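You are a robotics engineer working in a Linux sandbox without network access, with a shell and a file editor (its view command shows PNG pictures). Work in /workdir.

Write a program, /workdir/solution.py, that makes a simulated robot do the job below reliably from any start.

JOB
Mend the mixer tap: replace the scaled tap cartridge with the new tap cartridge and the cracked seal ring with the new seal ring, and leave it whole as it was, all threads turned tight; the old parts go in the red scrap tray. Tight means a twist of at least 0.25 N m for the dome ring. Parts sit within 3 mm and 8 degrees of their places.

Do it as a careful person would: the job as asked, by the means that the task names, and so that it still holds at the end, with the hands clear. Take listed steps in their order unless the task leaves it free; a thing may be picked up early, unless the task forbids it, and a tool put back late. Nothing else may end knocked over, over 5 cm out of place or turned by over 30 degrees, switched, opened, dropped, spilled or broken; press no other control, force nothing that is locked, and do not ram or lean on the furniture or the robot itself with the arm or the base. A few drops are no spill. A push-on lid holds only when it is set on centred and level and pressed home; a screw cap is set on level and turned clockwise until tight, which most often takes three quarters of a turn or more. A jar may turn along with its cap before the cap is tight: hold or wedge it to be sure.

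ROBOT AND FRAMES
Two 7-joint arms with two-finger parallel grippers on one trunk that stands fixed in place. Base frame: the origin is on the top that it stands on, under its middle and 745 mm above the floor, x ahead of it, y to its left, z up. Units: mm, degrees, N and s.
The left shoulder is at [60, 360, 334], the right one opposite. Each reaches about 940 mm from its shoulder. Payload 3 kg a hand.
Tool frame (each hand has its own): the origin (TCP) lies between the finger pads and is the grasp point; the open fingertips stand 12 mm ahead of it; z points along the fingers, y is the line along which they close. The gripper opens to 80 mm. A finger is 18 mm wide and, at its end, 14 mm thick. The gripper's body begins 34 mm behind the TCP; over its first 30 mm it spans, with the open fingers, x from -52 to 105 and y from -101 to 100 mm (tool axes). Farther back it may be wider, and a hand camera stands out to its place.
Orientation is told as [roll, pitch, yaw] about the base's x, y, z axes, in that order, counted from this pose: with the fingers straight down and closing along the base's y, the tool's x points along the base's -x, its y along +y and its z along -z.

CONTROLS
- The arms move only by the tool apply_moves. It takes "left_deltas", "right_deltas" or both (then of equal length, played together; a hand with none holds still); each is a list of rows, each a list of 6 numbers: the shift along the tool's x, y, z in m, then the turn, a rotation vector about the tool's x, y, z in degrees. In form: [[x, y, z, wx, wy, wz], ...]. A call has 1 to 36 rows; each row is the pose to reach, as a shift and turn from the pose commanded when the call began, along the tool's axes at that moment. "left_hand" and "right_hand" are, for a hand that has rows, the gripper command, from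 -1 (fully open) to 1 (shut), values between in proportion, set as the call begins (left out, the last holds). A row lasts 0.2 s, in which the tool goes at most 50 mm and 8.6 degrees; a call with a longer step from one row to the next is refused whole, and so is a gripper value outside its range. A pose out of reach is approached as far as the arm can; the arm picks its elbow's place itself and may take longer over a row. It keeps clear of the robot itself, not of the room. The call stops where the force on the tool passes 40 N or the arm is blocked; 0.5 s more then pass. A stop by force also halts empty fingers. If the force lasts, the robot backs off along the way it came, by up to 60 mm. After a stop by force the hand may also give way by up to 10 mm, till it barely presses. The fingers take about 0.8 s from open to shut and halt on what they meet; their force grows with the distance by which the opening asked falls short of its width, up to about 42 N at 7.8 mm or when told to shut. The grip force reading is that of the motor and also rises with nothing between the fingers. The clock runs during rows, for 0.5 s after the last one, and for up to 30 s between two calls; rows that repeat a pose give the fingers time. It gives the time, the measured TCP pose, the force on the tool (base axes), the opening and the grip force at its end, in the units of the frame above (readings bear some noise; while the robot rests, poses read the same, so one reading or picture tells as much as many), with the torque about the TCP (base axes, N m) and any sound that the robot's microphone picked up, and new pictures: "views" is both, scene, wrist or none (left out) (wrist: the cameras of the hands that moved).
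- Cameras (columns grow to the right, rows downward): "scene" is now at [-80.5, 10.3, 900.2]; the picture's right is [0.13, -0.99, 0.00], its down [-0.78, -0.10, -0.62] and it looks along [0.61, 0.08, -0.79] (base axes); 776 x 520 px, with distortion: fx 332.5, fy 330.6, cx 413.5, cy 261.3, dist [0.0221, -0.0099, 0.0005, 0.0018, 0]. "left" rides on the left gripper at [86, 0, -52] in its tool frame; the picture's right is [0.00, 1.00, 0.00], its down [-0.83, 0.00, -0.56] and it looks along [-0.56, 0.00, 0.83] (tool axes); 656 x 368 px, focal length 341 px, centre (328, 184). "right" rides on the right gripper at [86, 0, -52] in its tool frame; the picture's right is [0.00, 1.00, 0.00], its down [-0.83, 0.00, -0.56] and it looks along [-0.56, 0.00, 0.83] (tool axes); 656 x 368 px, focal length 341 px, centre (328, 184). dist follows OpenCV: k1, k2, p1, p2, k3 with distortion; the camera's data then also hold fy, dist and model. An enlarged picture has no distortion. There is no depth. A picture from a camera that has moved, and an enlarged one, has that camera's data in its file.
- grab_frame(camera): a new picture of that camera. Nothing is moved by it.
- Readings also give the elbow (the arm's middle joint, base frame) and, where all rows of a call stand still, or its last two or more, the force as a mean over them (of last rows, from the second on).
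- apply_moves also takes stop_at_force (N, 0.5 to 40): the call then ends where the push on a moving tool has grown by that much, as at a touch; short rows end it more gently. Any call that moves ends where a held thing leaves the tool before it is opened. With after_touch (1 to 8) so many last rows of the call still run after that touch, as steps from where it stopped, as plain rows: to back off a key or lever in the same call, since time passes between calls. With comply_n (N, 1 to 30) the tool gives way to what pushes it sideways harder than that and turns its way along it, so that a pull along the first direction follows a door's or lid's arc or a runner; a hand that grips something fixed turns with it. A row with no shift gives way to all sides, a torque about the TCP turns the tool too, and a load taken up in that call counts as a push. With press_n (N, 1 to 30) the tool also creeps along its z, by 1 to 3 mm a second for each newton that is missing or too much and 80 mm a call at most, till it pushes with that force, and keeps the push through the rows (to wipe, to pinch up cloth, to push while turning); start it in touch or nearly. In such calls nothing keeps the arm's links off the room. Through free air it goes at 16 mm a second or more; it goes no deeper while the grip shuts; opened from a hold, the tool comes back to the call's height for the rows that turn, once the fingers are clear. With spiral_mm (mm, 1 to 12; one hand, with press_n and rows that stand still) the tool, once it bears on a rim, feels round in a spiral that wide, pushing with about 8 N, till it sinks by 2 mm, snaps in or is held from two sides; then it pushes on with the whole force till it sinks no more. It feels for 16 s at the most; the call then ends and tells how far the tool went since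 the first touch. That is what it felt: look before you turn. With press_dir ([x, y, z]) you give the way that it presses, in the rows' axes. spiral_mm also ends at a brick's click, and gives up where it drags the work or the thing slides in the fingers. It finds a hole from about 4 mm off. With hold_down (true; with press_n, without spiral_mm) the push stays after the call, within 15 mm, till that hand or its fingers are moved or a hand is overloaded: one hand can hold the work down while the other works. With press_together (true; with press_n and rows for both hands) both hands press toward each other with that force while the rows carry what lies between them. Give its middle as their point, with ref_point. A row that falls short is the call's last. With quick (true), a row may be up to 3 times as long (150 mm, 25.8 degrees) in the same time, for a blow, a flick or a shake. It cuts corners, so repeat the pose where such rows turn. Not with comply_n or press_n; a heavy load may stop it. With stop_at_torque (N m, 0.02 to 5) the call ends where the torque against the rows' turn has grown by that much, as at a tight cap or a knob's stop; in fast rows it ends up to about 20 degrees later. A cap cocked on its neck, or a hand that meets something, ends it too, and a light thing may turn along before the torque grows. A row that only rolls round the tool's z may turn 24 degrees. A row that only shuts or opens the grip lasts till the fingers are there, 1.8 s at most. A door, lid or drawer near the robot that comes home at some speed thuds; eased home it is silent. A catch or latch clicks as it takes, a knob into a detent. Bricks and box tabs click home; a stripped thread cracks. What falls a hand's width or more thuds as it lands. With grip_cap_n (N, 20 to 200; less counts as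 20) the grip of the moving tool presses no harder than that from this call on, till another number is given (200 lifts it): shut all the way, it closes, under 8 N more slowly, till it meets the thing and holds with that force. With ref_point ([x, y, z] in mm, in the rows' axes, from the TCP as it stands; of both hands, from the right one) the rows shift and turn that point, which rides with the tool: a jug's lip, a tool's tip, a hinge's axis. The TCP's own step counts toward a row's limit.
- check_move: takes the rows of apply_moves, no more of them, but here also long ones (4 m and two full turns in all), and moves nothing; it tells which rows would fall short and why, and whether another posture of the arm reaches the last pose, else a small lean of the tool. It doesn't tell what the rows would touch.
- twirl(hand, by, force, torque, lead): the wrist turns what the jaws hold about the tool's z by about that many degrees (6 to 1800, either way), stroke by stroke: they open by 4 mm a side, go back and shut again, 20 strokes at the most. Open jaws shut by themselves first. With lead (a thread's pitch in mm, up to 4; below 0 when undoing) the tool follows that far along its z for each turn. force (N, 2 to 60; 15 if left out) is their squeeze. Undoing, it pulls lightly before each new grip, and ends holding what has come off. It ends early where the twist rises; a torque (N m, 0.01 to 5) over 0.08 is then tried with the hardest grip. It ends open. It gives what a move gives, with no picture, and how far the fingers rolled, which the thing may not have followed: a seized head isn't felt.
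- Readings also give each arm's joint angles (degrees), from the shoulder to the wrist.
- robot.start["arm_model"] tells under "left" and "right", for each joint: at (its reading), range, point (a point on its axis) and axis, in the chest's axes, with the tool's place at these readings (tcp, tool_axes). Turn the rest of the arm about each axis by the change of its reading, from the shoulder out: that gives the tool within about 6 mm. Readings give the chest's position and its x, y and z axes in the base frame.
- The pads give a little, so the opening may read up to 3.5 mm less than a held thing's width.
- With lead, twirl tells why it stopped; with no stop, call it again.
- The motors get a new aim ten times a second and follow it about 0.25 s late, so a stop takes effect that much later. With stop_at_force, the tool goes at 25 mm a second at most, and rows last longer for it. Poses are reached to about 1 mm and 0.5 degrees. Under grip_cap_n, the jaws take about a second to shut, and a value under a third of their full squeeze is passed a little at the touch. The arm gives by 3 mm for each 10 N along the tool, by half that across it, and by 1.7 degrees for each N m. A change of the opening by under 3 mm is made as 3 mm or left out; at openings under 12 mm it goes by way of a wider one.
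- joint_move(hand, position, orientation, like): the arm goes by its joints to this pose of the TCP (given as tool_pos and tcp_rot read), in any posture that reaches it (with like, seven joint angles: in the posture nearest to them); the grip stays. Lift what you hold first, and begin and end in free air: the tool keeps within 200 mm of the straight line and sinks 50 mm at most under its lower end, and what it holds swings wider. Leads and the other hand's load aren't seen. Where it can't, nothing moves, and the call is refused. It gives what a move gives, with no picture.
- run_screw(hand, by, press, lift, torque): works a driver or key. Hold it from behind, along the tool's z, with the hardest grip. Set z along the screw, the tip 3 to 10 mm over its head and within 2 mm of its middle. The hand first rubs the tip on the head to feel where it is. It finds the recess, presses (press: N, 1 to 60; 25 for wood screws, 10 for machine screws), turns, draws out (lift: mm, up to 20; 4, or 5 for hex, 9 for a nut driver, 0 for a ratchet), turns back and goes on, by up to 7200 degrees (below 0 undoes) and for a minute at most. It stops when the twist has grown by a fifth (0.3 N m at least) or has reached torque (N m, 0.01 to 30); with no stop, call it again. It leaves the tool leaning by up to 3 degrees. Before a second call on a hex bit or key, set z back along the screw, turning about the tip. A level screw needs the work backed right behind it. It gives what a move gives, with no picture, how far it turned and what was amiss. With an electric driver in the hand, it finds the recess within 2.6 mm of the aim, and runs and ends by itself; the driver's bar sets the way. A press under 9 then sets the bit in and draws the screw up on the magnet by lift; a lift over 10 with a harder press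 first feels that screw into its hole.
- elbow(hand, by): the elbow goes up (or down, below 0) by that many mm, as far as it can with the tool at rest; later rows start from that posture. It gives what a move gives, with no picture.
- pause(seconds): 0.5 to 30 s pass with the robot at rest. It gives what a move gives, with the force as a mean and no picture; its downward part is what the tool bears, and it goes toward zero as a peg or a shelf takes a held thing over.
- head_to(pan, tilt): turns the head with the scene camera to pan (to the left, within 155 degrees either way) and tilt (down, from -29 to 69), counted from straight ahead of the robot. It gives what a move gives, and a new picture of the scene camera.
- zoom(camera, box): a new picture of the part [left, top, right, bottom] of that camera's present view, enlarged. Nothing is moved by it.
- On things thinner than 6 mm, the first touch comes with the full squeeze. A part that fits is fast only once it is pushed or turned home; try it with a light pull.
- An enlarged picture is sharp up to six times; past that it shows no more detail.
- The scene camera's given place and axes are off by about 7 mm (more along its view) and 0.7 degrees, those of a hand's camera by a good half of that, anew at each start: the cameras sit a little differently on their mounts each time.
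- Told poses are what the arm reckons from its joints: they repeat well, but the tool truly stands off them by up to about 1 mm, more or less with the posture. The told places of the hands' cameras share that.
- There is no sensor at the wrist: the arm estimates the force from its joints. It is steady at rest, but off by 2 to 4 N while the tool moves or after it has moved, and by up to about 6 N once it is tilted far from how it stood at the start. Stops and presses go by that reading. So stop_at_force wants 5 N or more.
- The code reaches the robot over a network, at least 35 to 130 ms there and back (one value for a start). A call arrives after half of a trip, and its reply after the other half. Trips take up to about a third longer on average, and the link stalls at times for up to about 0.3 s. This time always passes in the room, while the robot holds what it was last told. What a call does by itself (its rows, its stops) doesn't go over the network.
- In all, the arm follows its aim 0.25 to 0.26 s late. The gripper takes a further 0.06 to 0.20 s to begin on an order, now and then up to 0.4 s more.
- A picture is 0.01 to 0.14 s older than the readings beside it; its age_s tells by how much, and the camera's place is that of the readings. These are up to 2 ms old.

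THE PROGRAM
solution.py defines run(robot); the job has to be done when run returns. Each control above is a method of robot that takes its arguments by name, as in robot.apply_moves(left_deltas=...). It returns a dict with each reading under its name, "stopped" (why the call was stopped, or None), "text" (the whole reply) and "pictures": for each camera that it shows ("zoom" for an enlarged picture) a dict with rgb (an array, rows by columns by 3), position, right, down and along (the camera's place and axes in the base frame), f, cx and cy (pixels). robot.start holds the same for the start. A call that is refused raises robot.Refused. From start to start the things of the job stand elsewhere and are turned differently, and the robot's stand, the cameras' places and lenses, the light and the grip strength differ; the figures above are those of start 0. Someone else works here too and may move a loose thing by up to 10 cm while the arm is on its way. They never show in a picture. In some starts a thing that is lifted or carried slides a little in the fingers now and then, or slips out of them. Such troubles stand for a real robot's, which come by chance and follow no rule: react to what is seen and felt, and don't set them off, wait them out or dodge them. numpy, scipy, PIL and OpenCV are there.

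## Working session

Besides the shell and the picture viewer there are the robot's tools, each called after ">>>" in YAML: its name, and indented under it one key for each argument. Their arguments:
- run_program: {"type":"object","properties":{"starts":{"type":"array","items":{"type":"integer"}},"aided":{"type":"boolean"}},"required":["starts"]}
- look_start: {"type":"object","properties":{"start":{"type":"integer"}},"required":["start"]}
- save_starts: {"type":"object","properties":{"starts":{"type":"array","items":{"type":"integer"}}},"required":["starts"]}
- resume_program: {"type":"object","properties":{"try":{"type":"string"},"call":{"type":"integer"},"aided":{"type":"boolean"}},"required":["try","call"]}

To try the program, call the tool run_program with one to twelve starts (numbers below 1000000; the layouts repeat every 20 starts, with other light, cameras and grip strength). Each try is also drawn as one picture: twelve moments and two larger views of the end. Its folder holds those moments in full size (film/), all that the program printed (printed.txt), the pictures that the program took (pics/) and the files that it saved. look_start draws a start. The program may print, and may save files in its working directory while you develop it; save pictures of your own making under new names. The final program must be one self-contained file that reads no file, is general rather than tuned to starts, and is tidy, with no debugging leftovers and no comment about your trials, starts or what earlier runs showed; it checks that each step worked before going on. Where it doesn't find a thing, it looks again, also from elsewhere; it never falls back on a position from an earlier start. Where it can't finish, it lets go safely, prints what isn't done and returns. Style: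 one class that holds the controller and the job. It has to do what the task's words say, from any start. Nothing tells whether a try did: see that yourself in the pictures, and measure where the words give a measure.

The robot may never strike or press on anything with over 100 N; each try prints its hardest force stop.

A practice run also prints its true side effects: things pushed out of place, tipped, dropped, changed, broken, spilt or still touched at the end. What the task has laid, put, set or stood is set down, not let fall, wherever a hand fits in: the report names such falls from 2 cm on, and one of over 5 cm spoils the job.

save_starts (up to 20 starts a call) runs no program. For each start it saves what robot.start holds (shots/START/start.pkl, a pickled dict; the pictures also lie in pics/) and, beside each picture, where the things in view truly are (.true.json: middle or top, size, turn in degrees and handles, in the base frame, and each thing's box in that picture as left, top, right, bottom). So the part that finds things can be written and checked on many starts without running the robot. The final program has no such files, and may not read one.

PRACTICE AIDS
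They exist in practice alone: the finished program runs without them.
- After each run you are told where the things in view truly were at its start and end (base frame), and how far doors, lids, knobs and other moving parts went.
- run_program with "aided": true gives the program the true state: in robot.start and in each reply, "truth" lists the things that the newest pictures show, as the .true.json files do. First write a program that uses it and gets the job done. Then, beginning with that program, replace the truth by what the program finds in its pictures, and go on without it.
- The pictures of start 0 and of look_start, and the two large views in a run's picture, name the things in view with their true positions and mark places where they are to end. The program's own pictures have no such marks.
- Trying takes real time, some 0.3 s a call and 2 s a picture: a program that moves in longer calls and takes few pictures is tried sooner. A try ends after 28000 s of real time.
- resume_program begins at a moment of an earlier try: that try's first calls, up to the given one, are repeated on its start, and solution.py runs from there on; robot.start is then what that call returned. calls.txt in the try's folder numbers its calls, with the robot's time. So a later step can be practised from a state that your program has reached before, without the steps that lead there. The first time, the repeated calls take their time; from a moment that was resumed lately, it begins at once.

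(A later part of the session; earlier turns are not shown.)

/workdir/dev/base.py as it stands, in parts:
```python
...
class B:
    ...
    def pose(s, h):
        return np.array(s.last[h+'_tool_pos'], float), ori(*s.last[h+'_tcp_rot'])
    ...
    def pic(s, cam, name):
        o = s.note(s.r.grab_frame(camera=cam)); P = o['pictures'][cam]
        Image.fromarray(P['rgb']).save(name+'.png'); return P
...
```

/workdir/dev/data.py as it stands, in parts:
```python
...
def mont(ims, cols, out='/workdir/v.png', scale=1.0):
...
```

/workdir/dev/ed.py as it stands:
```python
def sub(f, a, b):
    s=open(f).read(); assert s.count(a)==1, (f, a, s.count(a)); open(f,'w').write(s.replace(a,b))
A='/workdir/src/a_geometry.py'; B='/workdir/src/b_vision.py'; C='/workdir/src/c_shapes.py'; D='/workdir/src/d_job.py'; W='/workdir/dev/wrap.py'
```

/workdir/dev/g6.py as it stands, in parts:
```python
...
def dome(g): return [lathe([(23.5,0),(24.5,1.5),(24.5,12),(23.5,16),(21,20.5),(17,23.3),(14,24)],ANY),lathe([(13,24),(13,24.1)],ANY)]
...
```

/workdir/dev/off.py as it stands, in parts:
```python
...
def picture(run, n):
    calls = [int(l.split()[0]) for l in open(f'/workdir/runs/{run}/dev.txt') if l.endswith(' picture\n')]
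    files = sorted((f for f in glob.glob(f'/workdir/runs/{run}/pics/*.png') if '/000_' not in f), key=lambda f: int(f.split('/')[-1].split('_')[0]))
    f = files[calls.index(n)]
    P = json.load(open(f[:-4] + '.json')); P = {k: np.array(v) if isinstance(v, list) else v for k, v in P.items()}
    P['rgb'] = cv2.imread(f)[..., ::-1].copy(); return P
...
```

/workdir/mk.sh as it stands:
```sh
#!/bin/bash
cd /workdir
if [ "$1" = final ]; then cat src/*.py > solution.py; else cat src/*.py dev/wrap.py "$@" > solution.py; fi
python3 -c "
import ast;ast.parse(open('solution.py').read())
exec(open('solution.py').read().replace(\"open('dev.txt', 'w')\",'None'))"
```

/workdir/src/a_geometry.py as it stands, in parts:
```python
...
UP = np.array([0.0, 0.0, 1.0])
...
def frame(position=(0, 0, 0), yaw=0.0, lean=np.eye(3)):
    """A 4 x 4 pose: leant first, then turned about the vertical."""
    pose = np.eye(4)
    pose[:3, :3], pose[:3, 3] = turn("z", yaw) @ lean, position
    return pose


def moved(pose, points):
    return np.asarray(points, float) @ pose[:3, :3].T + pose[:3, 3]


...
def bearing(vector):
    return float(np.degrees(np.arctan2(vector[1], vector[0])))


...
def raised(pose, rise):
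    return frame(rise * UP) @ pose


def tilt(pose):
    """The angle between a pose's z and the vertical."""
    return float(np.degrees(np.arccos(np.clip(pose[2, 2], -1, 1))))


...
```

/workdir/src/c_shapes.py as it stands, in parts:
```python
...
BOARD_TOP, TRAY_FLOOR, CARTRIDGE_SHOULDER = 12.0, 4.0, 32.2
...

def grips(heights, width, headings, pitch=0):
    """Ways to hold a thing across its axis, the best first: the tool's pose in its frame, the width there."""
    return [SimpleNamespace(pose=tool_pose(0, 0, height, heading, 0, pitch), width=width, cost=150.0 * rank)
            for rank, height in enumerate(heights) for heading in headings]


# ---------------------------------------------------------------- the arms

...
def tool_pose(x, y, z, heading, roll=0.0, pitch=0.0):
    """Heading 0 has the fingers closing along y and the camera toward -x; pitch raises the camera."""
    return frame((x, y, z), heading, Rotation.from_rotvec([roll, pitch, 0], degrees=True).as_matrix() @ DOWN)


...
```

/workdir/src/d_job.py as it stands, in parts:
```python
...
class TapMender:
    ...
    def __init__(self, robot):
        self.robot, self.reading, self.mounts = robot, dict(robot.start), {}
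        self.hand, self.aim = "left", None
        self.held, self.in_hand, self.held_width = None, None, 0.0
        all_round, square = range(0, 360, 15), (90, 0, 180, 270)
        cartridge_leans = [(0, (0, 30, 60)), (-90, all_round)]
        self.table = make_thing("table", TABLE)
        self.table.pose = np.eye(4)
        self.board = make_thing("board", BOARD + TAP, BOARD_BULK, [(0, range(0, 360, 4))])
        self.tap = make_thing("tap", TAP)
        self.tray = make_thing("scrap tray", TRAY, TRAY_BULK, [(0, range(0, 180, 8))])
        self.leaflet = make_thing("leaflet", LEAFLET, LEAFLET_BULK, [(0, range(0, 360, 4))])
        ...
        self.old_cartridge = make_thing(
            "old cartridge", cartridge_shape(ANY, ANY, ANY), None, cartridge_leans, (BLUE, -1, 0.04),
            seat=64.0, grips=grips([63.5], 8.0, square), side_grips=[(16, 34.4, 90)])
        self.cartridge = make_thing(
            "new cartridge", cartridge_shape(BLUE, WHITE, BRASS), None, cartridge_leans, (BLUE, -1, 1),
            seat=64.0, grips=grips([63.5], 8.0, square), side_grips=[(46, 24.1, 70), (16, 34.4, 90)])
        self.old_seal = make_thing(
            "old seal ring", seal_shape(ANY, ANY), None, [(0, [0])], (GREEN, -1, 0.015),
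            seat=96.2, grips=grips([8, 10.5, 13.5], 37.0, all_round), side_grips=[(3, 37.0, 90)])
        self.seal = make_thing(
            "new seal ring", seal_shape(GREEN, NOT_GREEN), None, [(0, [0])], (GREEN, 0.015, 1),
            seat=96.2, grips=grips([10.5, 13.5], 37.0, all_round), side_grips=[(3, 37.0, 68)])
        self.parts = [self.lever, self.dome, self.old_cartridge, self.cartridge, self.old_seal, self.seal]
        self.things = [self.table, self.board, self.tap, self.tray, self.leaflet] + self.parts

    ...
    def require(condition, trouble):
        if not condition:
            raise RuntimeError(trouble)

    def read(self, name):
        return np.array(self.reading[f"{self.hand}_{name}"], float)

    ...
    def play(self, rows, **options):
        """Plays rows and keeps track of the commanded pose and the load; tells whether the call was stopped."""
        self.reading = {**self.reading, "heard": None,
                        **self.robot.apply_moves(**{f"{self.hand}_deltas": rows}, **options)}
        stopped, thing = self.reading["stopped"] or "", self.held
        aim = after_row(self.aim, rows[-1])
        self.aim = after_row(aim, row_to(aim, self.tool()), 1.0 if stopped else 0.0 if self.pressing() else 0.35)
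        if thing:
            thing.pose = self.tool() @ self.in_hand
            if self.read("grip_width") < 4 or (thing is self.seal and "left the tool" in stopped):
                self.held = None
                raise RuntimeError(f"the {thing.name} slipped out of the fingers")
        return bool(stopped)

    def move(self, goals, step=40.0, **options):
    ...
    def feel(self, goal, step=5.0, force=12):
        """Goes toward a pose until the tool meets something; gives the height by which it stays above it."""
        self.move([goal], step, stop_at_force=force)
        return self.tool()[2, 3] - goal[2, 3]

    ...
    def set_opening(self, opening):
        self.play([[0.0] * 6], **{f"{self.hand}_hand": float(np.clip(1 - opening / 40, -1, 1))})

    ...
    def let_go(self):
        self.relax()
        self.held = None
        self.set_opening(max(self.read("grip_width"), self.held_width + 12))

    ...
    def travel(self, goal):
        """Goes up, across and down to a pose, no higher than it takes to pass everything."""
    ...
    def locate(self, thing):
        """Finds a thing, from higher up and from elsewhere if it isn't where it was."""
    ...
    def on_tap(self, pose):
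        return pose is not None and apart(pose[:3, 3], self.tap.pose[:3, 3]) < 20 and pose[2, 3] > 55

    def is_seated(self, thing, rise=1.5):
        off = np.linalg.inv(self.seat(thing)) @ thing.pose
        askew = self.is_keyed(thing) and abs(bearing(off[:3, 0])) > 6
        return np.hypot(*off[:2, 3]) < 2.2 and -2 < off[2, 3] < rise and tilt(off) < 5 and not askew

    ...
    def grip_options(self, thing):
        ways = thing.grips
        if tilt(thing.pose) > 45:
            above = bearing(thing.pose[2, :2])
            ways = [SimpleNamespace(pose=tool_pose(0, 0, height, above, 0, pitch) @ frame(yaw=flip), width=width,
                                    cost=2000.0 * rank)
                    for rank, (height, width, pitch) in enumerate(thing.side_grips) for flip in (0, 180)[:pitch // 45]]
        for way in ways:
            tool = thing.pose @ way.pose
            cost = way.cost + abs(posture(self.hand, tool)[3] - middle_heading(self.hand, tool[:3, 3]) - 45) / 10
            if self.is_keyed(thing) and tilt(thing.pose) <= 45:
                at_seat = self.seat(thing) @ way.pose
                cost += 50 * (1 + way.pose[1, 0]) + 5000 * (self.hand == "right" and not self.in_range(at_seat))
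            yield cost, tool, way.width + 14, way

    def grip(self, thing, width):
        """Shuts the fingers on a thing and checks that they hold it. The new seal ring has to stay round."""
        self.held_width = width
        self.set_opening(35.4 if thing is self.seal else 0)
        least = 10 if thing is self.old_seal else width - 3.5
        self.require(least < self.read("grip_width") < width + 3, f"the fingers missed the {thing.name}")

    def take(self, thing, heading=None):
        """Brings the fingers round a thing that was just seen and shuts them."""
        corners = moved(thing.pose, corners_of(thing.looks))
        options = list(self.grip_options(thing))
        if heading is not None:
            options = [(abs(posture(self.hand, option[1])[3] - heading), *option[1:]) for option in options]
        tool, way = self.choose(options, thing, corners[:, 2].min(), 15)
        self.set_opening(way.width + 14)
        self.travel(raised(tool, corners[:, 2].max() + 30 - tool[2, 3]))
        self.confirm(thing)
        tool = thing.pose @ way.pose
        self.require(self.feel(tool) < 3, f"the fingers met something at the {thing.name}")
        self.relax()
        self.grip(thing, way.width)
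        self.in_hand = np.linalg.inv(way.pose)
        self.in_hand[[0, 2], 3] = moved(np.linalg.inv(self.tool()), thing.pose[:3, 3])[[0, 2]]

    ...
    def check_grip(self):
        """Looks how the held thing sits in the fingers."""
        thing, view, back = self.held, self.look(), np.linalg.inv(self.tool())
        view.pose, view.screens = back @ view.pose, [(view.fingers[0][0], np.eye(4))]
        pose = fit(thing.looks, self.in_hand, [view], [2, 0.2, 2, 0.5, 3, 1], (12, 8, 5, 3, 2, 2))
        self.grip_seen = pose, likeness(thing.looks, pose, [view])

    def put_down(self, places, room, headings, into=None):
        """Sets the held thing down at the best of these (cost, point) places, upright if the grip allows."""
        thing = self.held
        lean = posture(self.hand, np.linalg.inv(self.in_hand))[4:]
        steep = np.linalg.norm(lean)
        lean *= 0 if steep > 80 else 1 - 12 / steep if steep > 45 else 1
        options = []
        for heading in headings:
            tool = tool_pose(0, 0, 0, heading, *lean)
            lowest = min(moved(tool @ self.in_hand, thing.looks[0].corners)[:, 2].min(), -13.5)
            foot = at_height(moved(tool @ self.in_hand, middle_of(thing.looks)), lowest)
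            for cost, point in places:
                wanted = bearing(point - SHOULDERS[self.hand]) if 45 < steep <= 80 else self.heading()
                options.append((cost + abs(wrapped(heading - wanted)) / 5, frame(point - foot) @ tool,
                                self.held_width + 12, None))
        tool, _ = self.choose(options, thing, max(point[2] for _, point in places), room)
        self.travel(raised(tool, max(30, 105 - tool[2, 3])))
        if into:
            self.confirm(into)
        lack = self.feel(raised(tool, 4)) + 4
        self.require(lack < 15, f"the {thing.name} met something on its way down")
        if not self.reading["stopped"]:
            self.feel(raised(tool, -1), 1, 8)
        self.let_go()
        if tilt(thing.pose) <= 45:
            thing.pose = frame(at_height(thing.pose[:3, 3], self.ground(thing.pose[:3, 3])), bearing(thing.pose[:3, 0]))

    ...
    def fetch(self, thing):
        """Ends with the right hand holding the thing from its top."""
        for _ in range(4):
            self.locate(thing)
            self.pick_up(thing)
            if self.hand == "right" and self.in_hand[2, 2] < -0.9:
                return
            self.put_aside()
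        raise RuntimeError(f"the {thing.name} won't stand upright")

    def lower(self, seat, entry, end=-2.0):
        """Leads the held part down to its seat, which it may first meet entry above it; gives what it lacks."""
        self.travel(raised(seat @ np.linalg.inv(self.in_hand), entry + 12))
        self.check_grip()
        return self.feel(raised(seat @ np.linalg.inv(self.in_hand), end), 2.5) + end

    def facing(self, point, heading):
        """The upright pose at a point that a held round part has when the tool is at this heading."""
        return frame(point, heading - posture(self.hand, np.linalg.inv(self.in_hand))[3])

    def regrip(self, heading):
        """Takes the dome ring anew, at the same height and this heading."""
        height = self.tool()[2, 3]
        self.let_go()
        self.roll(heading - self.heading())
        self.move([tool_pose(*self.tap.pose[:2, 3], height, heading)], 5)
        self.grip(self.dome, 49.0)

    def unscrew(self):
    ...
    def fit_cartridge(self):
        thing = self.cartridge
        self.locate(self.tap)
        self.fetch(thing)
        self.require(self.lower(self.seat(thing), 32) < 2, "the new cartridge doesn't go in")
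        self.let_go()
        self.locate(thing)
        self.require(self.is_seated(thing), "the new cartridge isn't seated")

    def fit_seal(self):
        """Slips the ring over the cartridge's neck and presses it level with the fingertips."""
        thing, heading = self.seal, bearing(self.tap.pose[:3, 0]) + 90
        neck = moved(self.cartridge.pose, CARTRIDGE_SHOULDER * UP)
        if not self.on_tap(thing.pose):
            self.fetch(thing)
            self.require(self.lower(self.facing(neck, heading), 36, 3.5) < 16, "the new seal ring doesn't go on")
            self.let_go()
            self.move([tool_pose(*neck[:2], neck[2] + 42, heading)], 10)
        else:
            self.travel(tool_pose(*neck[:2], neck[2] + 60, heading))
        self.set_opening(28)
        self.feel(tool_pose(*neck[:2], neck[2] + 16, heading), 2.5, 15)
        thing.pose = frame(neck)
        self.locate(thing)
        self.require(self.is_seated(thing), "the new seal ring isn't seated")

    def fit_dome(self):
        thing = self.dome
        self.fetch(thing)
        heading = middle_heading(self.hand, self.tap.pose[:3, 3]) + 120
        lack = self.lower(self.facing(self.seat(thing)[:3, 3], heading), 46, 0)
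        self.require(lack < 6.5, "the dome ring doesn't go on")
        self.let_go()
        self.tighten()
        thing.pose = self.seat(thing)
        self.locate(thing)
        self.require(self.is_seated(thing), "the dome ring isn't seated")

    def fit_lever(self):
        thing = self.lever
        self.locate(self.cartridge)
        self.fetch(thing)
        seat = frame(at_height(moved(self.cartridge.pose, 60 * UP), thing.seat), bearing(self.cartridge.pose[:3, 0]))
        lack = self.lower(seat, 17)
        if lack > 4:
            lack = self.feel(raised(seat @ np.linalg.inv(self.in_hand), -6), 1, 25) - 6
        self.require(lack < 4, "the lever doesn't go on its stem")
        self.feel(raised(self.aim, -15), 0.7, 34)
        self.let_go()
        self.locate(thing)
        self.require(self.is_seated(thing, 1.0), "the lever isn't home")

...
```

>>> resume_program:
  try: "030_start2"
  call: 176
  aided: true

```text
start 2: the program ran to its end; ended at 345 s after 44 calls; force stops 0; side effects: none; picture: runs/033_start2/film.png
truly, at the start (base frame, mm): tap cartridge middle [508.0, 147.0, 46.0], turned 19.0 degrees; seal ring middle [541.0, 202.0, 23.0], turned 45.0 degrees; dome ring middle [431.0, 21.0, 98.0], turned 45.0 degrees; tap lever middle [454.0, -2.0, 131.0], turned 45.0 degrees; red scrap tray top [603.0, 90.0, 16.0], turned 45.0 degrees; tap body middle [450.0, 2.0, 54.0], turned 45.0 degrees; mixer tap board middle [442.0, 11.0, 11.0], turned 45.0 degrees; scrap tray middle [603.0, 90.0, 25.0], turned 45.0 degrees; blue pyjama top middle [350.0, 582.0, 39.0], its own corners (two of the hem, then the upper outer ends) [[538.0, 566.0, 2.0], [334.0, 769.0, 2.0], [316.0, 647.0, 47.0], [410.0, 546.0, 47.0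]], the middle of its top edge [420.0, 654.0, 47.0], 43% lying open
truly, at the end (base frame, mm): tap cartridge middle [432.0, 20.0, 98.0], turned 44.0 degrees; seal ring middle [544.0, 243.0, 15.0], turned -7.0 degrees; dome ring middle [289.0, -7.0, 24.0], turned 105.0 degrees; tap lever middle [340.0, -124.0, 28.0], turned 14.0 degrees; scaled tap cartridge middle [576.0, 62.0, 50.0], turned 46.0 degrees; scrap tray middle [603.0, 90.0, 25.0], turned 45.0 degrees; tap body middle [450.0, 2.0, 54.0], turned 45.0 degrees; mixer tap board middle [441.0, 10.0, 11.0], turned 45.0 degrees; mixer tap leaflet middle [248.0, 187.0, 133.0], turned 43.0 degrees; blue pyjama top middle [350.0, 582.0, 39.0], its own corners (two of the hem, then the upper outer ends) [[538.0, 566.0, 2.0], [334.0, 769.0, 2.0], [316.0, 647.0, 47.0], [410.0, 546.0, 47.0]], the middle of its top edge [420.0, 654.0, 47.0], 43% lying open
z34 c31 z34.3:33.3/19.4/F[2,-2,-1] z37.7:29.8/2.1/F[1,0,-1]! z37.8:29.8/2.0/F[1,-1,-2]! z46.1:29.8/1.8/F[0,0,-2] z63.6:29.8/1.6/F[0,1,-2] 0.6 4
z33 c31 z33.1:33.3/18.3/F[-3,-2,1] z36.6:29.9/1.7/F[2,0,-2]! z38.9:29.9/2.3/F[1,0,-1] z44.8:29.9/2.5/F[0,0,-2] z62.7:29.9/1.6/F[0,-1,0] 1.7 4
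z32 c31 z32.2:33.3/19.2/F[-2,-3,1] z32.5:33.9/24.4/F[-12,-13,4] z35.5:29.9/1.8/F[0,1,0]! z44.1:29.9/2.0/F[-1,0,-1] z61.9:29.9/1.6/F[0,0,-1] 0.9 2
z33 c25 z33.1:31.8/47.1/F[-4,0,-1] z36.1:25.3/0.1/F[1,-1,0]! z39.6:25.3/0.1/F[1,-2,-1] z45.5:25.3/0.0/F[2,1,0] z63.4:25.3/0.0/F[0,0,0] 38.4 180
   lost [544.0, 243.0, 15.0] 180
```

```bash
cd /workdir && cat > dev/e14.py <<'E'
import builtins
def run(robot):
    b = B(robot); h = 'right'
    S = np.array([540.1, 203.0, 0])
    def go(*a, **k):
        global print
        print = lambda *a: None
        b.go(h, *a, **k); print = builtins.print
    def wg(): return f"{b.last[h+'_grip_width']}/{b.last[h+'_grip_force']}" + ('!' if b.last['stopped'] else '')
    rng = np.random.default_rng(1)
    for rep in range(5):
      for z, w in ((33.3, 34), (33.3, 33), (33.3, 32), (33.3, 31)):
        P = S + [*rng.normal(0, .4, 2), 0]
        go(P + z*Z, hold=1); go(grip=w); L = [f'z{b.pose(h)[0][2]} c{w}', wg()]; z0 = b.pose(h)[0][2]
        go(P + (z+5)*Z, step=1); L.append(wg())
        go(P + (z+15)*Z, step=5); go(P + (z+30)*Z, step=15, hold=3); L.append(wg())
        b.pic(h, 'x'); t = b.T['seal ring']; print(*L, round(b.pose(h)[0][2] - t['centre'][2] - (z0 - 23), 1), t['tilt'], np.round(t['centre'] - b.pose(h)[0] - [.9, -1, 0], 0)[:2])
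        q = np.array(t['centre']) - b.pose(h)[0]
        go(np.array([541, 202, 24.5]) - q if abs(q[2]) < 16 else S + 34*Z, step=5); go(grip=50, hold=1); b.pic(h, 'x'); t = b.T['seal ring']
        if t['centre'][2] != 23 or 8 < t['tilt'] < 172: print('   lost', t['centre'], t['tilt']); return
E
cat dev/base.py dev/e14.py > solution.py
```

```text
(no output)
```

>>> resume_program:
  try: "030_start2"
  call: 176
  aided: true

```text
start 2: the program ran to its end; ended at 478 s after 153 calls; force stops 0; side effects: none; picture: runs/034_start2/film.png
truly, at the start (base frame, mm): tap cartridge middle [508.0, 147.0, 46.0], turned 19.0 degrees; seal ring middle [541.0, 202.0, 23.0], turned 45.0 degrees; dome ring middle [431.0, 21.0, 98.0], turned 45.0 degrees; tap lever middle [454.0, -2.0, 131.0], turned 45.0 degrees; red scrap tray top [603.0, 90.0, 16.0], turned 45.0 degrees; tap body middle [450.0, 2.0, 54.0], turned 45.0 degrees; mixer tap board middle [442.0, 11.0, 11.0], turned 45.0 degrees; scrap tray middle [603.0, 90.0, 25.0], turned 45.0 degrees; blue pyjama top middle [350.0, 582.0, 39.0], its own corners (two of the hem, then the upper outer ends) [[538.0, 566.0, 2.0], [334.0, 769.0, 2.0], [316.0, 647.0, 47.0], [410.0, 546.0, 47.0]], the middle of its top edge [420.0, 654.0, 47.0], 43% lying open
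truly, at the end (base frame, mm): tap cartridge middle [432.0, 20.0, 98.0], turned 44.0 degrees; seal ring middle [542.0, 203.0, 24.0], turned 38.0 degrees; dome ring middle [289.0, -7.0, 24.0], turned 105.0 degrees; tap lever middle [340.0, -123.0, 28.0], turned 15.0 degrees; scaled tap cartridge middle [576.0, 62.0, 50.0], turned 46.0 degrees; scrap tray middle [603.0, 90.0, 25.0], turned 45.0 degrees; tap body middle [450.0, 2.0, 54.0], turned 45.0 degrees; mixer tap board middle [442.0, 11.0, 11.0], turned 45.0 degrees; mixer tap leaflet middle [248.0, 187.0, 133.0], turned 43.0 degrees; blue pyjama top middle [350.0, 582.0, 39.0], its own corners (two of the hem, then the upper outer ends) [[538.0, 566.0, 2.0], [334.0, 769.0, 2.0], [316.0, 647.0, 47.0], [410.0, 546.0, 47.0]], the middle of its top edge [420.0, 654.0, 47.0], 43% lying open
z33.5 c34 34.4/2.2 33.9/0.0 33.9/0.2 30.1 0 [0. 0.]
z34.1 c33 33.4/18.8 33.8/5.7! 32.6/0.0 29.5 0 [0. 1.]
z33.9 c32 33.4/14.4 31.0/2.1! 30.7/0.1 29.4 0 [-0. -0.]
z33.8 c31 33.4/18.9 29.9/1.9! 30.1/1.9 -3.3 12 [ 0. -1.]
z33.0 c34 33.6/15.3 33.9/0.1 33.8/0.1 29.3 3 [-0.  1.]
z32.8 c33 33.9/5.6 33.0/1.4! 32.8/0.1 30.3 0 [-0.  0.]
z33.5 c32 33.6/14.1 31.0/1.8! 31.0/1.5 0.7 2 [ 0. -0.]
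z32.9 c31 31.4/0.9 31.4/1.0 31.4/1.3 -3.0 7 [ 0. -0.]
z33.3 c34 33.6/13.9 34.1/0.0 34.1/0.1 30.1 0 [1. 0.]
z32.9 c33 33.0/1.6! 32.8/1.4 32.6/0.1 29.8 0 [ 0. -1.]
z34.1 c32 33.6/14.1 31.0/2.0! 30.7/0.1 29.0 0 [ 0. -0.]
z32.9 c31 33.3/17.7 29.9/1.9! 29.9/2.3 -2.9 14 [0. 0.]
z33.7 c34 34.2/1.4 34.1/0.2 34.2/1.6 1.8 1 [ 0. -0.]
z33.6 c33 34.1/11.4 31.8/1.8! 32.0/1.5 0.7 6 [0. 0.]
z33.2 c32 34.1/18.4 30.6/2.3! 30.7/2.2 2.4 3 [1. 2.]
z32.9 c31 33.8/23.3 31.2/0.2! 31.2/0.0 29.5 2 [-0.  2.]
z33.2 c34 34.1/11.2 33.8/0.0 33.8/0.1 29.2 4 [ 2. -0.]
   lost [542.0, 203.0, 24.0] 3
```

```bash
cd /workdir/dev && python3 - <<'E'
from off import *
ims=[picture('030_start2',134)['rgb'][150:368,200:456], picture('030_start7',302)['rgb'][150:368,200:456]]
ims+=[cv2.imread(f'/workdir/runs/033_start2/g{k}.png')[150:368,200:456,::-1] for k in (0,1,2,3,4,5)]
mont(ims,4,scale=1.8)
E
```

```text
(no output)
```

View /workdir/v.png

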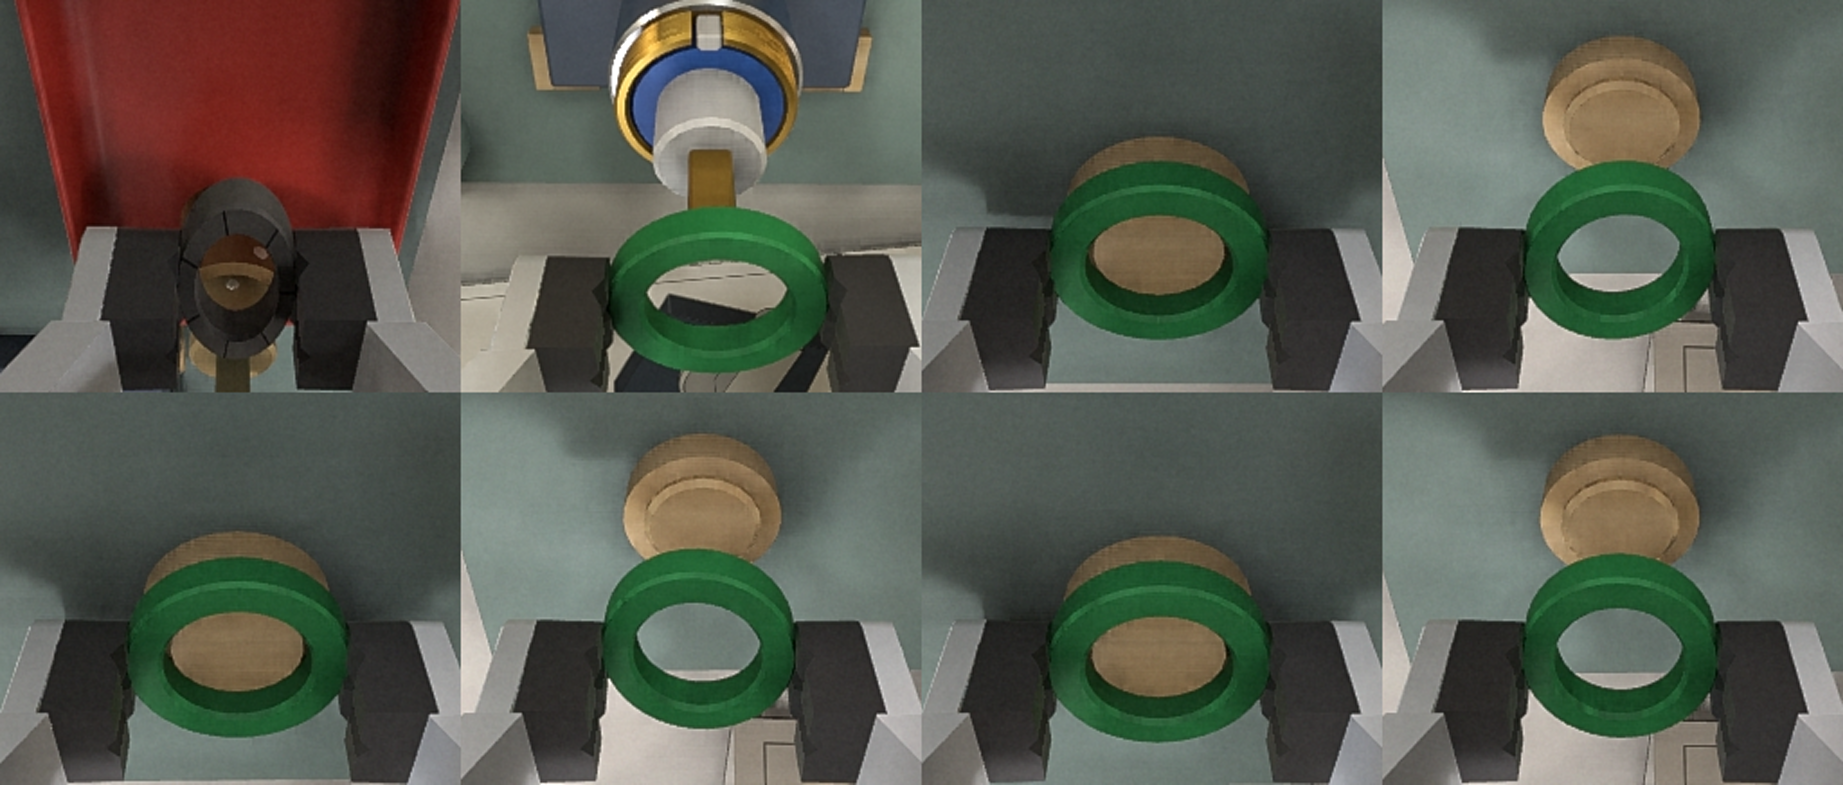

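```bash
cd /workdir && cat > dev/e15.py <<'E'
import builtins
def run(robot):
    b = B(robot); h = 'right'
    S = np.array([540.1, 203.0, 0]); A = np.array([430.9, 22.8, 0])
    def go(*a, **k):
        global print
        print = lambda *a: None
        b.go(h, *a, **k); print = builtins.print
    def wg(): return f"z{b.pose(h)[0][2]:.1f}:{b.last[h+'_grip_width']}/{b.last[h+'_grip_force']}/F{np.round(b.last[h+'_wrist_force']).astype(int).tolist()}".replace(' ','') + ('!' if b.last['stopped'] else '')
    def T(n):
        b.pic(h, n); t = b.T['seal ring']; return np.round(t['centre'] - b.pose(h)[0], 0).tolist(), t['tilt']
    go(S + 32.8*Z, hold=1); go(grip=31); print(wg())
    go(S + 38*Z, step=1); print(wg(), T('g0')); go(grip=0); print(wg(), T('g1'))
    go(S + 160*Z, step=25); go(A + 160*Z, step=25, hold=1); print(wg(), T('g2'))
    for z in (146, 142, 139, 135, 130, 126, 123, 118, 112, 110):
        go(A + z*Z, step=2, stop_at_force=12); print(wg(), T(f'h{z}'))
    go(grip=50); print(wg(), T('g3'), b.T['seal ring'])
E
cat dev/base.py dev/e15.py > solution.py
```

```text
(no output)
```

>>> resume_program:
  try: "030_start2"
  call: 176
  aided: true

```text
start 2: the program ran to its end; ended at 327 s after 31 calls; force stops 1, the hardest at 40 N; side effects: none; picture: runs/035_start2/film.png
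truly, at the start (base frame, mm): tap cartridge middle [508.0, 147.0, 46.0], turned 19.0 degrees; seal ring middle [541.0, 202.0, 23.0], turned 45.0 degrees; dome ring middle [431.0, 21.0, 98.0], turned 45.0 degrees; tap lever middle [454.0, -2.0, 131.0], turned 45.0 degrees; red scrap tray top [603.0, 90.0, 16.0], turned 45.0 degrees; tap body middle [450.0, 2.0, 54.0], turned 45.0 degrees; mixer tap board middle [442.0, 11.0, 11.0], turned 45.0 degrees; scrap tray middle [603.0, 90.0, 25.0], turned 45.0 degrees; blue pyjama top middle [350.0, 582.0, 39.0], its own corners (two of the hem, then the upper outer ends) [[538.0, 566.0, 2.0], [334.0, 769.0, 2.0], [316.0, 647.0, 47.0], [410.0, 546.0, 47.0]], the middle of its top edge [420.0, 654.0, 47.0], 43% lying open
truly, at the end (base frame, mm): tap cartridge middle [432.0, 21.0, 98.0], turned 44.0 degrees; seal ring middle [430.0, 22.0, 99.0], turned 45.0 degrees; dome ring middle [290.0, -7.0, 24.0], turned 105.0 degrees; tap lever middle [340.0, -123.0, 28.0], turned 15.0 degrees; scaled tap cartridge middle [576.0, 62.0, 50.0], turned 46.0 degrees; cracked seal ring middle [631.0, 118.0, 19.0], turned 151.0 degrees; tap body middle [450.0, 3.0, 54.0], turned 45.0 degrees; mixer tap board middle [442.0, 11.0, 11.0], turned 45.0 degrees; scrap tray middle [603.0, 90.0, 25.0], turned 45.0 degrees; mixer tap leaflet middle [248.0, 187.0, 133.0], turned 43.0 degrees; blue pyjama top middle [350.0, 582.0, 39.0], its own corners (two of the hem, then the upper outer ends) [[538.0, 566.0, 2.0], [334.0, 769.0, 2.0], [316.0, 647.0, 47.0], [410.0, 546.0, 47.0]], the middle of its top edge [420.0, 654.0, 47.0], 43% lying open
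z33.3:33.4/19.5/F[2,-2,-1]
z34.3:29.8/1.9/F[0,0,2]! ([1.0, -1.0, -6.0], 13)
z34.7:17.1/49.5/F[1,-2,4] ([1.0, -1.0, -5.0], 6)
z160.0:17.0/48.5/F[2,1,0] ([0.0, -1.0, -5.0], 7)
z146.4:17.0/49.3/F[-1,-1,-1] ([1.0, -0.0, -4.0], 7)
z142.1:17.0/48.9/F[0,-2,0] ([1.0, -1.0, -5.0], 7)
z139.3:17.0/48.8/F[-2,-1,0] ([0.0, -1.0, -5.0], 7)
z135.1:34.7/49.4/F[-2,-1,0] ([0.0, -1.0, -5.0], 5)
z130.2:35.8/49.2/F[0,0,1] ([1.0, -1.0, -4.0], 5)
z126.2:35.8/49.1/F[0,-1,2] ([0.0, -1.0, -4.0], 5)
z122.9:35.8/49.2/F[1,-2,1] ([1.0, -0.0, -5.0], 5)
z117.4:35.8/49.0/F[0,-2,1] ([0.0, -1.0, -4.0], 5)
z112.4:35.8/49.0/F[1,-1,0] ([1.0, -0.0, -4.0], 5)
z110.1:35.8/49.3/F[2,-2,0] ([1.0, -1.0, -5.0], 5)
z110.1:49.8/0.1/F[2,-2,0] ([-0.0, -1.0, -11.0], 0) {'name': 'seal ring', 'centre': [430.0, 22.0, 99.0], 'size': [37.0, 37.0, 6.0], 'yaw': 45.0, 'tilt': 0, 'foot_top_z': [96.0, 102.0]}
```

```bash
cd /workdir && grep -n -i "stop\|force" runs/035_start2/calls.txt | tail -15 | cut -c1-200 | head -5; for s in 0 1 2 4 5 6 7 10 11; do awk '/# pick_up old seal/{p=1;n++} p&&n>1&&/right_hand.: 1.0/{print; getline; print; p=0}' runs/029_start$s/dev.txt | sed 's/.*-> //' | awk '{printf "%s ", $3 $8 $9 $10 " w" $14 " " $17 " | "} END{print ""}'; done; tail -32 runs/035_start2/calls.txt | cut -c1-120 | head -8
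```

```text
26.0][1.1,1.1,2.9] w17.0 STOP |  39.4][0.2,1.3,0.8] w17.4  |  26.4][-0.8,2.2,4.1] w17.0  |  39.3][1.3,0.7,-0.2] w17.0  |  25.4][0.0,-0.1,4.2] w17.0  |  38.7][-0.3,0.6,-0.6] w17.0  |  
25.7][2.4,-0.9,3.4] w17.3  |  38.3][3.1,-1.3,0.2] w17.3  |  25.2][1.6,-2.0,0.3] w17.3  |  38.5][-1.0,-2.5,-0.9] w17.3  |  25.5][1.5,-0.7,4.3] w17.3  |  38.6][2.2,1.3,0.6] w17.3  |  
25.5][0.7,-0.1,3.9] w17.0  |  38.7][0.0,-1.3,-0.7] w17.0  |  25.7][0.1,0.8,2.8] w17.0  |  39.1][-0.4,1.1,-1.4] w17.0  |  25.2][-0.2,0.9,1.7] w17.0  |  39.6][-0.6,-0.9,-0.3] w17.1  |  
25.5][-0.1,-0.2,2.0] w17.8  |  40.1][-0.8,0.3,-0.7] w17.8  |  24.8][-0.5,0.6,0.7] w17.3  |  39.1][-1.3,-0.2,-1.5] w17.3  |  25.4][-1.1,0.0,1.4] w17.3  |  39.4][-0.2,-1.0,-1.6] w17.3  |  
24.7][0.3,-0.5,1.0] w17.6  |  38.1][0.8,-2.0,0.3] w17.6  |  25.4][-0.2,-0.2,1.0] w17.4  |  38.5][1.0,-0.7,-0.3] w17.4  |  24.7][-0.1,-0.3,0.4] w17.6  |  38.1][0.0,-0.1,-1.1] w17.6  |  
25.0][-0.5,-1.1,1.1] w16.9  |  38.8][-0.4,-1.3,-1.0] w16.9  |  25.4][-0.6,-0.5,0.7] w17.2  |  39.0][-0.4,-1.1,-1.3] w17.4  |  25.5][0.7,-0.4,0.4] w17.4  |  39.5][0.0,-0.7,-1.4] w17.4  |  
24.9][-1.7,-0.6,-0.1] w17.4  |  38.3][-1.5,0.8,-1.7] w11.1  |  25.8][-1.5,-0.5,3.9] w17.2  |  38.7][-0.4,-0.6,-0.9] w17.4  |  25.0][-0.9,0.8,1.4] w17.3  |  38.8][-2.0,-0.2,-1.3] w17.3  |  
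25.3][-0.1,-0.6,-1.0] w17.0  |  39.2][-1.3,0.4,-1.2] w17.1  |  25.6][-0.9,-0.3,0.6] w17.0  |  38.4][0.1,-1.0,-1.2] w17.0  |  25.8][-0.8,-1.5,0.2] w17.0  |  39.6][0.4,-1.3,-1.5] w17.0  |  
24.6][-0.8,0.4,-0.1] w17.2  |  38.5][-1.0,-0.3,-2.2] w17.2  |  26.3][0.1,1.2,3.2] w17.2  |  38.6][-1.9,0.2,-0.9] w17.2  |  25.2][-1.1,-1.3,0.4] w17.2  |  38.8][-1.3,0.9,-2.0] w17.2  |  
176 299.7 s apply_moves
177 300.8 s apply_moves
178 301.8 s apply_moves
179 303.4 s apply_moves
180 303.6 s grab_frame
181 305.5 s apply_moves
182 305.6 s grab_frame
183 307.6 s apply_moves
```

```bash
cd /workdir && cat > dev/e16.py <<'E'
import builtins
def run(robot):
    b = B(robot); h = 'right'
    S = np.array([540.1, 203.0, 0]); Y = np.array([-1, -1, 0])/2**.5
    def go(*a, **k):
        global print
        print = lambda *a: None
        b.go(h, *a, **k); print = builtins.print
    def wg(): return f"z{b.pose(h)[0][2]:.1f}:{b.last[h+'_grip_width']}/{b.last[h+'_grip_force']}/F{np.round(b.last[h+'_wrist_force']).astype(int).tolist()}".replace(' ','') + ('!' if b.last['stopped'] else '')
    def T(n):
        b.pic(h, n); t = b.T['seal ring']; return np.round(t['centre'] - b.pose(h)[0], 0).tolist(), t['tilt']
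    rng = np.random.default_rng(2)
    go(S + 50*Z)
    for k in range(8):
        P = S + 14.1*Y + [*rng.normal(0, .6, 2), 0]
        go(P + 45*Z, grip=14, hold=2); go(P + 35*Z, step=2, stop_at_force=10); L = [wg()]
        if k == 0: T('g0')
        go(grip=0); L.append(wg()); go(P + 60*Z, step=3); L += [wg(), T(f'h{k}')]
        go(P + 35.5*Z, step=3, stop_at_force=10); go(grip=15); go(P + 50*Z, step=4); T('x'); print(*L, b.T['seal ring']['centre'], b.T['seal ring']['tilt'])
        if b.T['seal ring']['centre'][2] != 23: break
E
cat dev/base.py dev/e16.py > solution.py
```

```text
(no output)
```

>>> resume_program:
  try: "030_start2"
  call: 176
  aided: true

```text
start 2: the program ran to its end; ended at 398 s after 74 calls; force stops 0; side effects: none; picture: runs/036_start2/film.png
truly, at the start (base frame, mm): tap cartridge middle [508.0, 147.0, 46.0], turned 19.0 degrees; seal ring middle [541.0, 202.0, 23.0], turned 45.0 degrees; dome ring middle [431.0, 21.0, 98.0], turned 45.0 degrees; tap lever middle [454.0, -2.0, 131.0], turned 45.0 degrees; red scrap tray top [603.0, 90.0, 16.0], turned 45.0 degrees; tap body middle [450.0, 2.0, 54.0], turned 45.0 degrees; mixer tap board middle [442.0, 11.0, 11.0], turned 45.0 degrees; scrap tray middle [603.0, 90.0, 25.0], turned 45.0 degrees; blue pyjama top middle [350.0, 582.0, 39.0], its own corners (two of the hem, then the upper outer ends) [[538.0, 566.0, 2.0], [334.0, 769.0, 2.0], [316.0, 647.0, 47.0], [410.0, 546.0, 47.0]], the middle of its top edge [420.0, 654.0, 47.0], 43% lying open
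truly, at the end (base frame, mm): tap cartridge middle [433.0, 21.0, 98.0], turned 44.0 degrees; seal ring middle [540.0, 201.0, 23.0], turned 46.0 degrees; dome ring middle [290.0, -7.0, 24.0], turned 105.0 degrees; tap lever middle [340.0, -123.0, 28.0], turned 15.0 degrees; scaled tap cartridge middle [576.0, 62.0, 50.0], turned 46.0 degrees; scrap tray middle [603.0, 90.0, 25.0], turned 45.0 degrees; tap body middle [450.0, 3.0, 54.0], turned 45.0 degrees; mixer tap board middle [442.0, 11.0, 11.0], turned 45.0 degrees; mixer tap leaflet middle [248.0, 187.0, 133.0], turned 43.0 degrees; blue pyjama top middle [350.0, 582.0, 39.0], its own corners (two of the hem, then the upper outer ends) [[538.0, 566.0, 2.0], [334.0, 769.0, 2.0], [316.0, 647.0, 47.0], [410.0, 546.0, 47.0]], the middle of its top edge [420.0, 654.0, 47.0], 43% lying open
z35.3:14.1/0.0/F[-1,1,0] z35.4:7.7/48.8/F[0,1,0] z60.3:7.7/48.7/F[0,1,-2] ([10.0, 9.0, -12.0], 0) [541.0, 202.0, 23.0] 0
z35.3:14.6/0.0/F[0,-1,0] z35.9:7.7/49.0/F[2,0,1] z60.6:7.7/48.7/F[-1,0,-1] ([11.0, 9.0, -13.0], 1) [541.0, 201.0, 23.0] 1
z35.6:14.6/0.1/F[0,1,-1] z35.4:7.7/49.1/F[0,1,0] z61.1:7.7/48.7/F[0,1,-3] ([11.0, 9.0, -12.0], 0) [542.0, 202.0, 23.0] 1
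z36.0:14.6/0.0/F[3,0,2] z36.0:7.7/48.8/F[2,0,3] z60.9:7.7/48.9/F[2,2,-2] ([11.0, 9.0, -13.0], 0) [540.0, 202.0, 23.0] 0
z35.6:14.6/0.1/F[0,1,0] z35.6:7.7/48.9/F[1,-1,1] z61.0:7.7/48.7/F[2,1,-2] ([11.0, 9.0, -13.0], 0) [540.0, 201.0, 23.0] 0
z35.0:14.6/0.2/F[1,1,0] z35.0:7.7/49.5/F[1,1,0] z61.1:7.7/49.2/F[2,0,0] ([11.0, 9.0, -12.0], 0) [541.0, 201.0, 23.0] 0
z36.0:14.6/0.1/F[0,1,0] z36.3:7.7/49.1/F[-1,0,2] z60.6:7.7/49.2/F[1,-2,2] ([10.0, 9.0, -14.0], 1) [541.0, 201.0, 23.0] 0
z35.7:14.6/0.0/F[1,-1,1] z35.8:7.7/49.5/F[1,-1,1] z60.6:7.7/49.4/F[1,1,2] ([11.0, 9.0, -13.0], 0) [540.0, 201.0, 23.0] 0
```

```bash
cd /workdir/dev && python3 - <<'E'
from ed import *
s=open(C).read()
i=s.index('def grips('); j=s.index('# ---------------------------------------------------------------- the arms')
s=s[:i]+'''def grip_way(pose, width, cost=0.0, spare=13.0, give=3.5):
    """A way to hold a thing: the tool's pose in its frame, the opening to come with, the widths when it is held."""
    return SimpleNamespace(pose=pose, opening=width + spare, widths=(width - give, width + 3), cost=cost)


def grips(heights, width, headings, aside=0.0, **options):
    """Ways to hold an upright thing from above, the best first."""
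    return [grip_way(tool_pose(0, 0, height, heading) @ frame((0, aside, 0)), width, 150.0 * rank, **options)
            for rank, height in enumerate(heights) for heading in headings]


'''+s[j:]
open(C,'w').write(s)
sub(D, "self.held, self.in_hand, self.held_width = None, None, 0.0", "self.held, self.in_hand, self.way = None, None, None")
sub(D, "grips=grips([8, 10.5, 13.5], 37.0, all_round), side_grips=[(3, 37.0, 90)])", "grips=grips([8, 10.5, 13], 37.0, all_round, give=27), side_grips=[(3, 37.0, 90)])")
sub(D, """grips=grips([10.5, 13.5], 37.0, all_round), side_grips=[(3, 37.0, 68)])""",
       """grips=grips([13], 37.0, all_round, give=22), side_grips=[(3, 37.0, 68)],
            wall_grips=grips([14.5], 7.7, all_round, aside=14.1, spare=6.6))""")
sub(D, """            if self.read("grip_width") < 4 or (thing is self.seal and "left the tool" in stopped):
""", """            if self.read("grip_width") < 4:
""")
sub(D, """        stopped, thing = self.reading["stopped"] or "", self.held
""", """        stopped, thing = bool(self.reading["stopped"]), self.held
""")
sub(D, "        return bool(stopped)\n", "        return stopped\n")
sub(D, """        self.set_opening(max(self.read("grip_width"), self.held_width + 12))""", """        if self.way:
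            self.set_opening(self.way.opening)
            self.way = None""")
sub(D, """        ways = thing.grips
        if tilt(thing.pose) > 45:
            above = bearing(thing.pose[2, :2])
            ways = [SimpleNamespace(pose=tool_pose(0, 0, height, above, 0, pitch) @ frame(yaw=flip), width=width,
                                    cost=2000.0 * rank)
                    for rank, (height, width, pitch) in enumerate(thing.side_grips) for flip in (0, 180)[:pitch // 45]]
""", """        on_stand = thing is self.seal and thing.pose[2, 3] > BOARD_TOP + 5
        ways = thing.wall_grips if on_stand else thing.grips
        if tilt(thing.pose) > 45:
            above = bearing(thing.pose[2, :2])
            ways = [grip_way(tool_pose(0, 0, height, above, 0, pitch) @ frame(yaw=flip), width, 2000.0 * rank)
                    for rank, (height, width, pitch) in enumerate(thing.side_grips) for flip in (0, 180)[:pitch // 45]]
""")
sub(D, "yield cost, tool, way.width + 14, way", "yield cost, tool, way.opening, way")
sub(D, '''    def grip(self, thing, width):
        """Shuts the fingers on a thing and checks that they hold it. The new seal ring has to stay round."""
        self.held_width = width
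        self.set_opening(35.4 if thing is self.seal else 0)
        least = 10 if thing is self.old_seal else width - 3.5
        self.require(least < self.read("grip_width") < width + 3, f"the fingers missed the {thing.name}")
''', '''    def grip(self, thing, way):
        """Shuts the fingers on a thing and checks that they hold it."""
        self.way = way
        self.set_opening(0)
        self.require(way.widths[0] < self.read("grip_width") < way.widths[1], f"the fingers missed the {thing.name}")
''')
sub(D, "        self.set_opening(way.width + 14)\n", "        self.set_opening(way.opening)\n")
sub(D, "        self.grip(thing, way.width)\n", "        self.grip(thing, way)\n")
sub(D, "self.held_width + 12, None))", "self.way.opening, None))")
sub(D, """            if self.hand == "right" and self.in_hand[2, 2] < -0.9:""", """            if self.hand == "right" and any(self.way is way for way in thing.grips):""")
sub(D, '''    def lower(self, seat, entry, end=-2.0):
        """Leads the held part down to its seat, which it may first meet entry above it; gives what it lacks."""
        self.travel(raised(seat @ np.linalg.inv(self.in_hand), entry + 12))
        self.check_grip()
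        return self.feel(raised(seat @ np.linalg.inv(self.in_hand), end), 2.5) + end
''', '''    def holding_at(self, pose, rise=0.0):
        """The tool's pose that has the held part in this pose, or so much above it."""
        return raised(pose @ np.linalg.inv(self.in_hand), rise)

    def lower(self, seat, end=-2.0):
        """Leads the held part straight down to its seat; gives the height that it lacks."""
        self.check_grip()
        return self.feel(self.holding_at(seat, end), 2.5) + end
''')
sub(D, "        self.grip(self.dome, 49.0)\n", "        self.grip(self.dome, self.dome.grips[0])\n")
sub(D, """        self.require(self.lower(self.seat(thing), 32) < 2, "the new cartridge doesn't go in")
""", """        self.travel(self.holding_at(self.seat(thing), 44))
        self.require(self.lower(self.seat(thing)) < 2, "the new cartridge doesn't go in")
""")
s=open(D).read()
i=s.index('    def fit_seal('); j=s.index('    def fit_dome(')
s=s[:i]+'''    def fit_seal(self):
        """Slips the ring over the stem, where it rounds out, and down the neck; a cocked one is pressed level."""
        thing, heading = self.seal, bearing(self.tap.pose[:3, 0]) + 90
        neck = moved(self.cartridge.pose, CARTRIDGE_SHOULDER * UP)
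        if not self.on_tap(thing.pose):
            self.fetch(thing)
            seat = self.facing(neck, heading)
            self.travel(self.holding_at(seat, 48))
            self.require(self.feel(self.holding_at(seat, 24), 2.5) < 3, "the new seal ring misses the stem")
            self.lower(seat, -1.0)
            self.let_go()
        else:
            self.set_opening(28)
            self.travel(tool_pose(*neck[:2], neck[2] + 60, heading))
            self.feel(tool_pose(*neck[:2], neck[2] + 16, heading), 2.5, 15)
        thing.pose = frame(neck)
        self.locate(thing)
        self.require(self.is_seated(thing), "the new seal ring isn't seated")

'''+s[j:]
open(D,'w').write(s)
sub(D, """        lack = self.lower(self.facing(self.seat(thing)[:3, 3], heading), 46, 0)
        self.require(lack < 6.5, "the dome ring doesn't go on")
""", """        seat = self.facing(self.seat(thing)[:3, 3], heading)
        self.travel(self.holding_at(seat, 58))
        self.require(self.lower(seat, 0) < 6.5, "the dome ring doesn't go on")
""")
sub(D, """        lack = self.lower(seat, 17)
        if lack > 4:
            lack = self.feel(raised(seat @ np.linalg.inv(self.in_hand), -6), 1, 25) - 6
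""", """        self.travel(self.holding_at(seat, 29))
        lack = self.lower(seat)
        if lack > 4:
            lack = self.feel(self.holding_at(seat, -6), 1, 25) - 6
""")
E
cd .. && grep -n "held_width\|\.width" src/*.py; ./mk.sh
```

```text
src/d_job.py:388:        self.require(way.widths[0] < self.read("grip_width") < way.widths[1], f"the fingers missed the {thing.name}")
```

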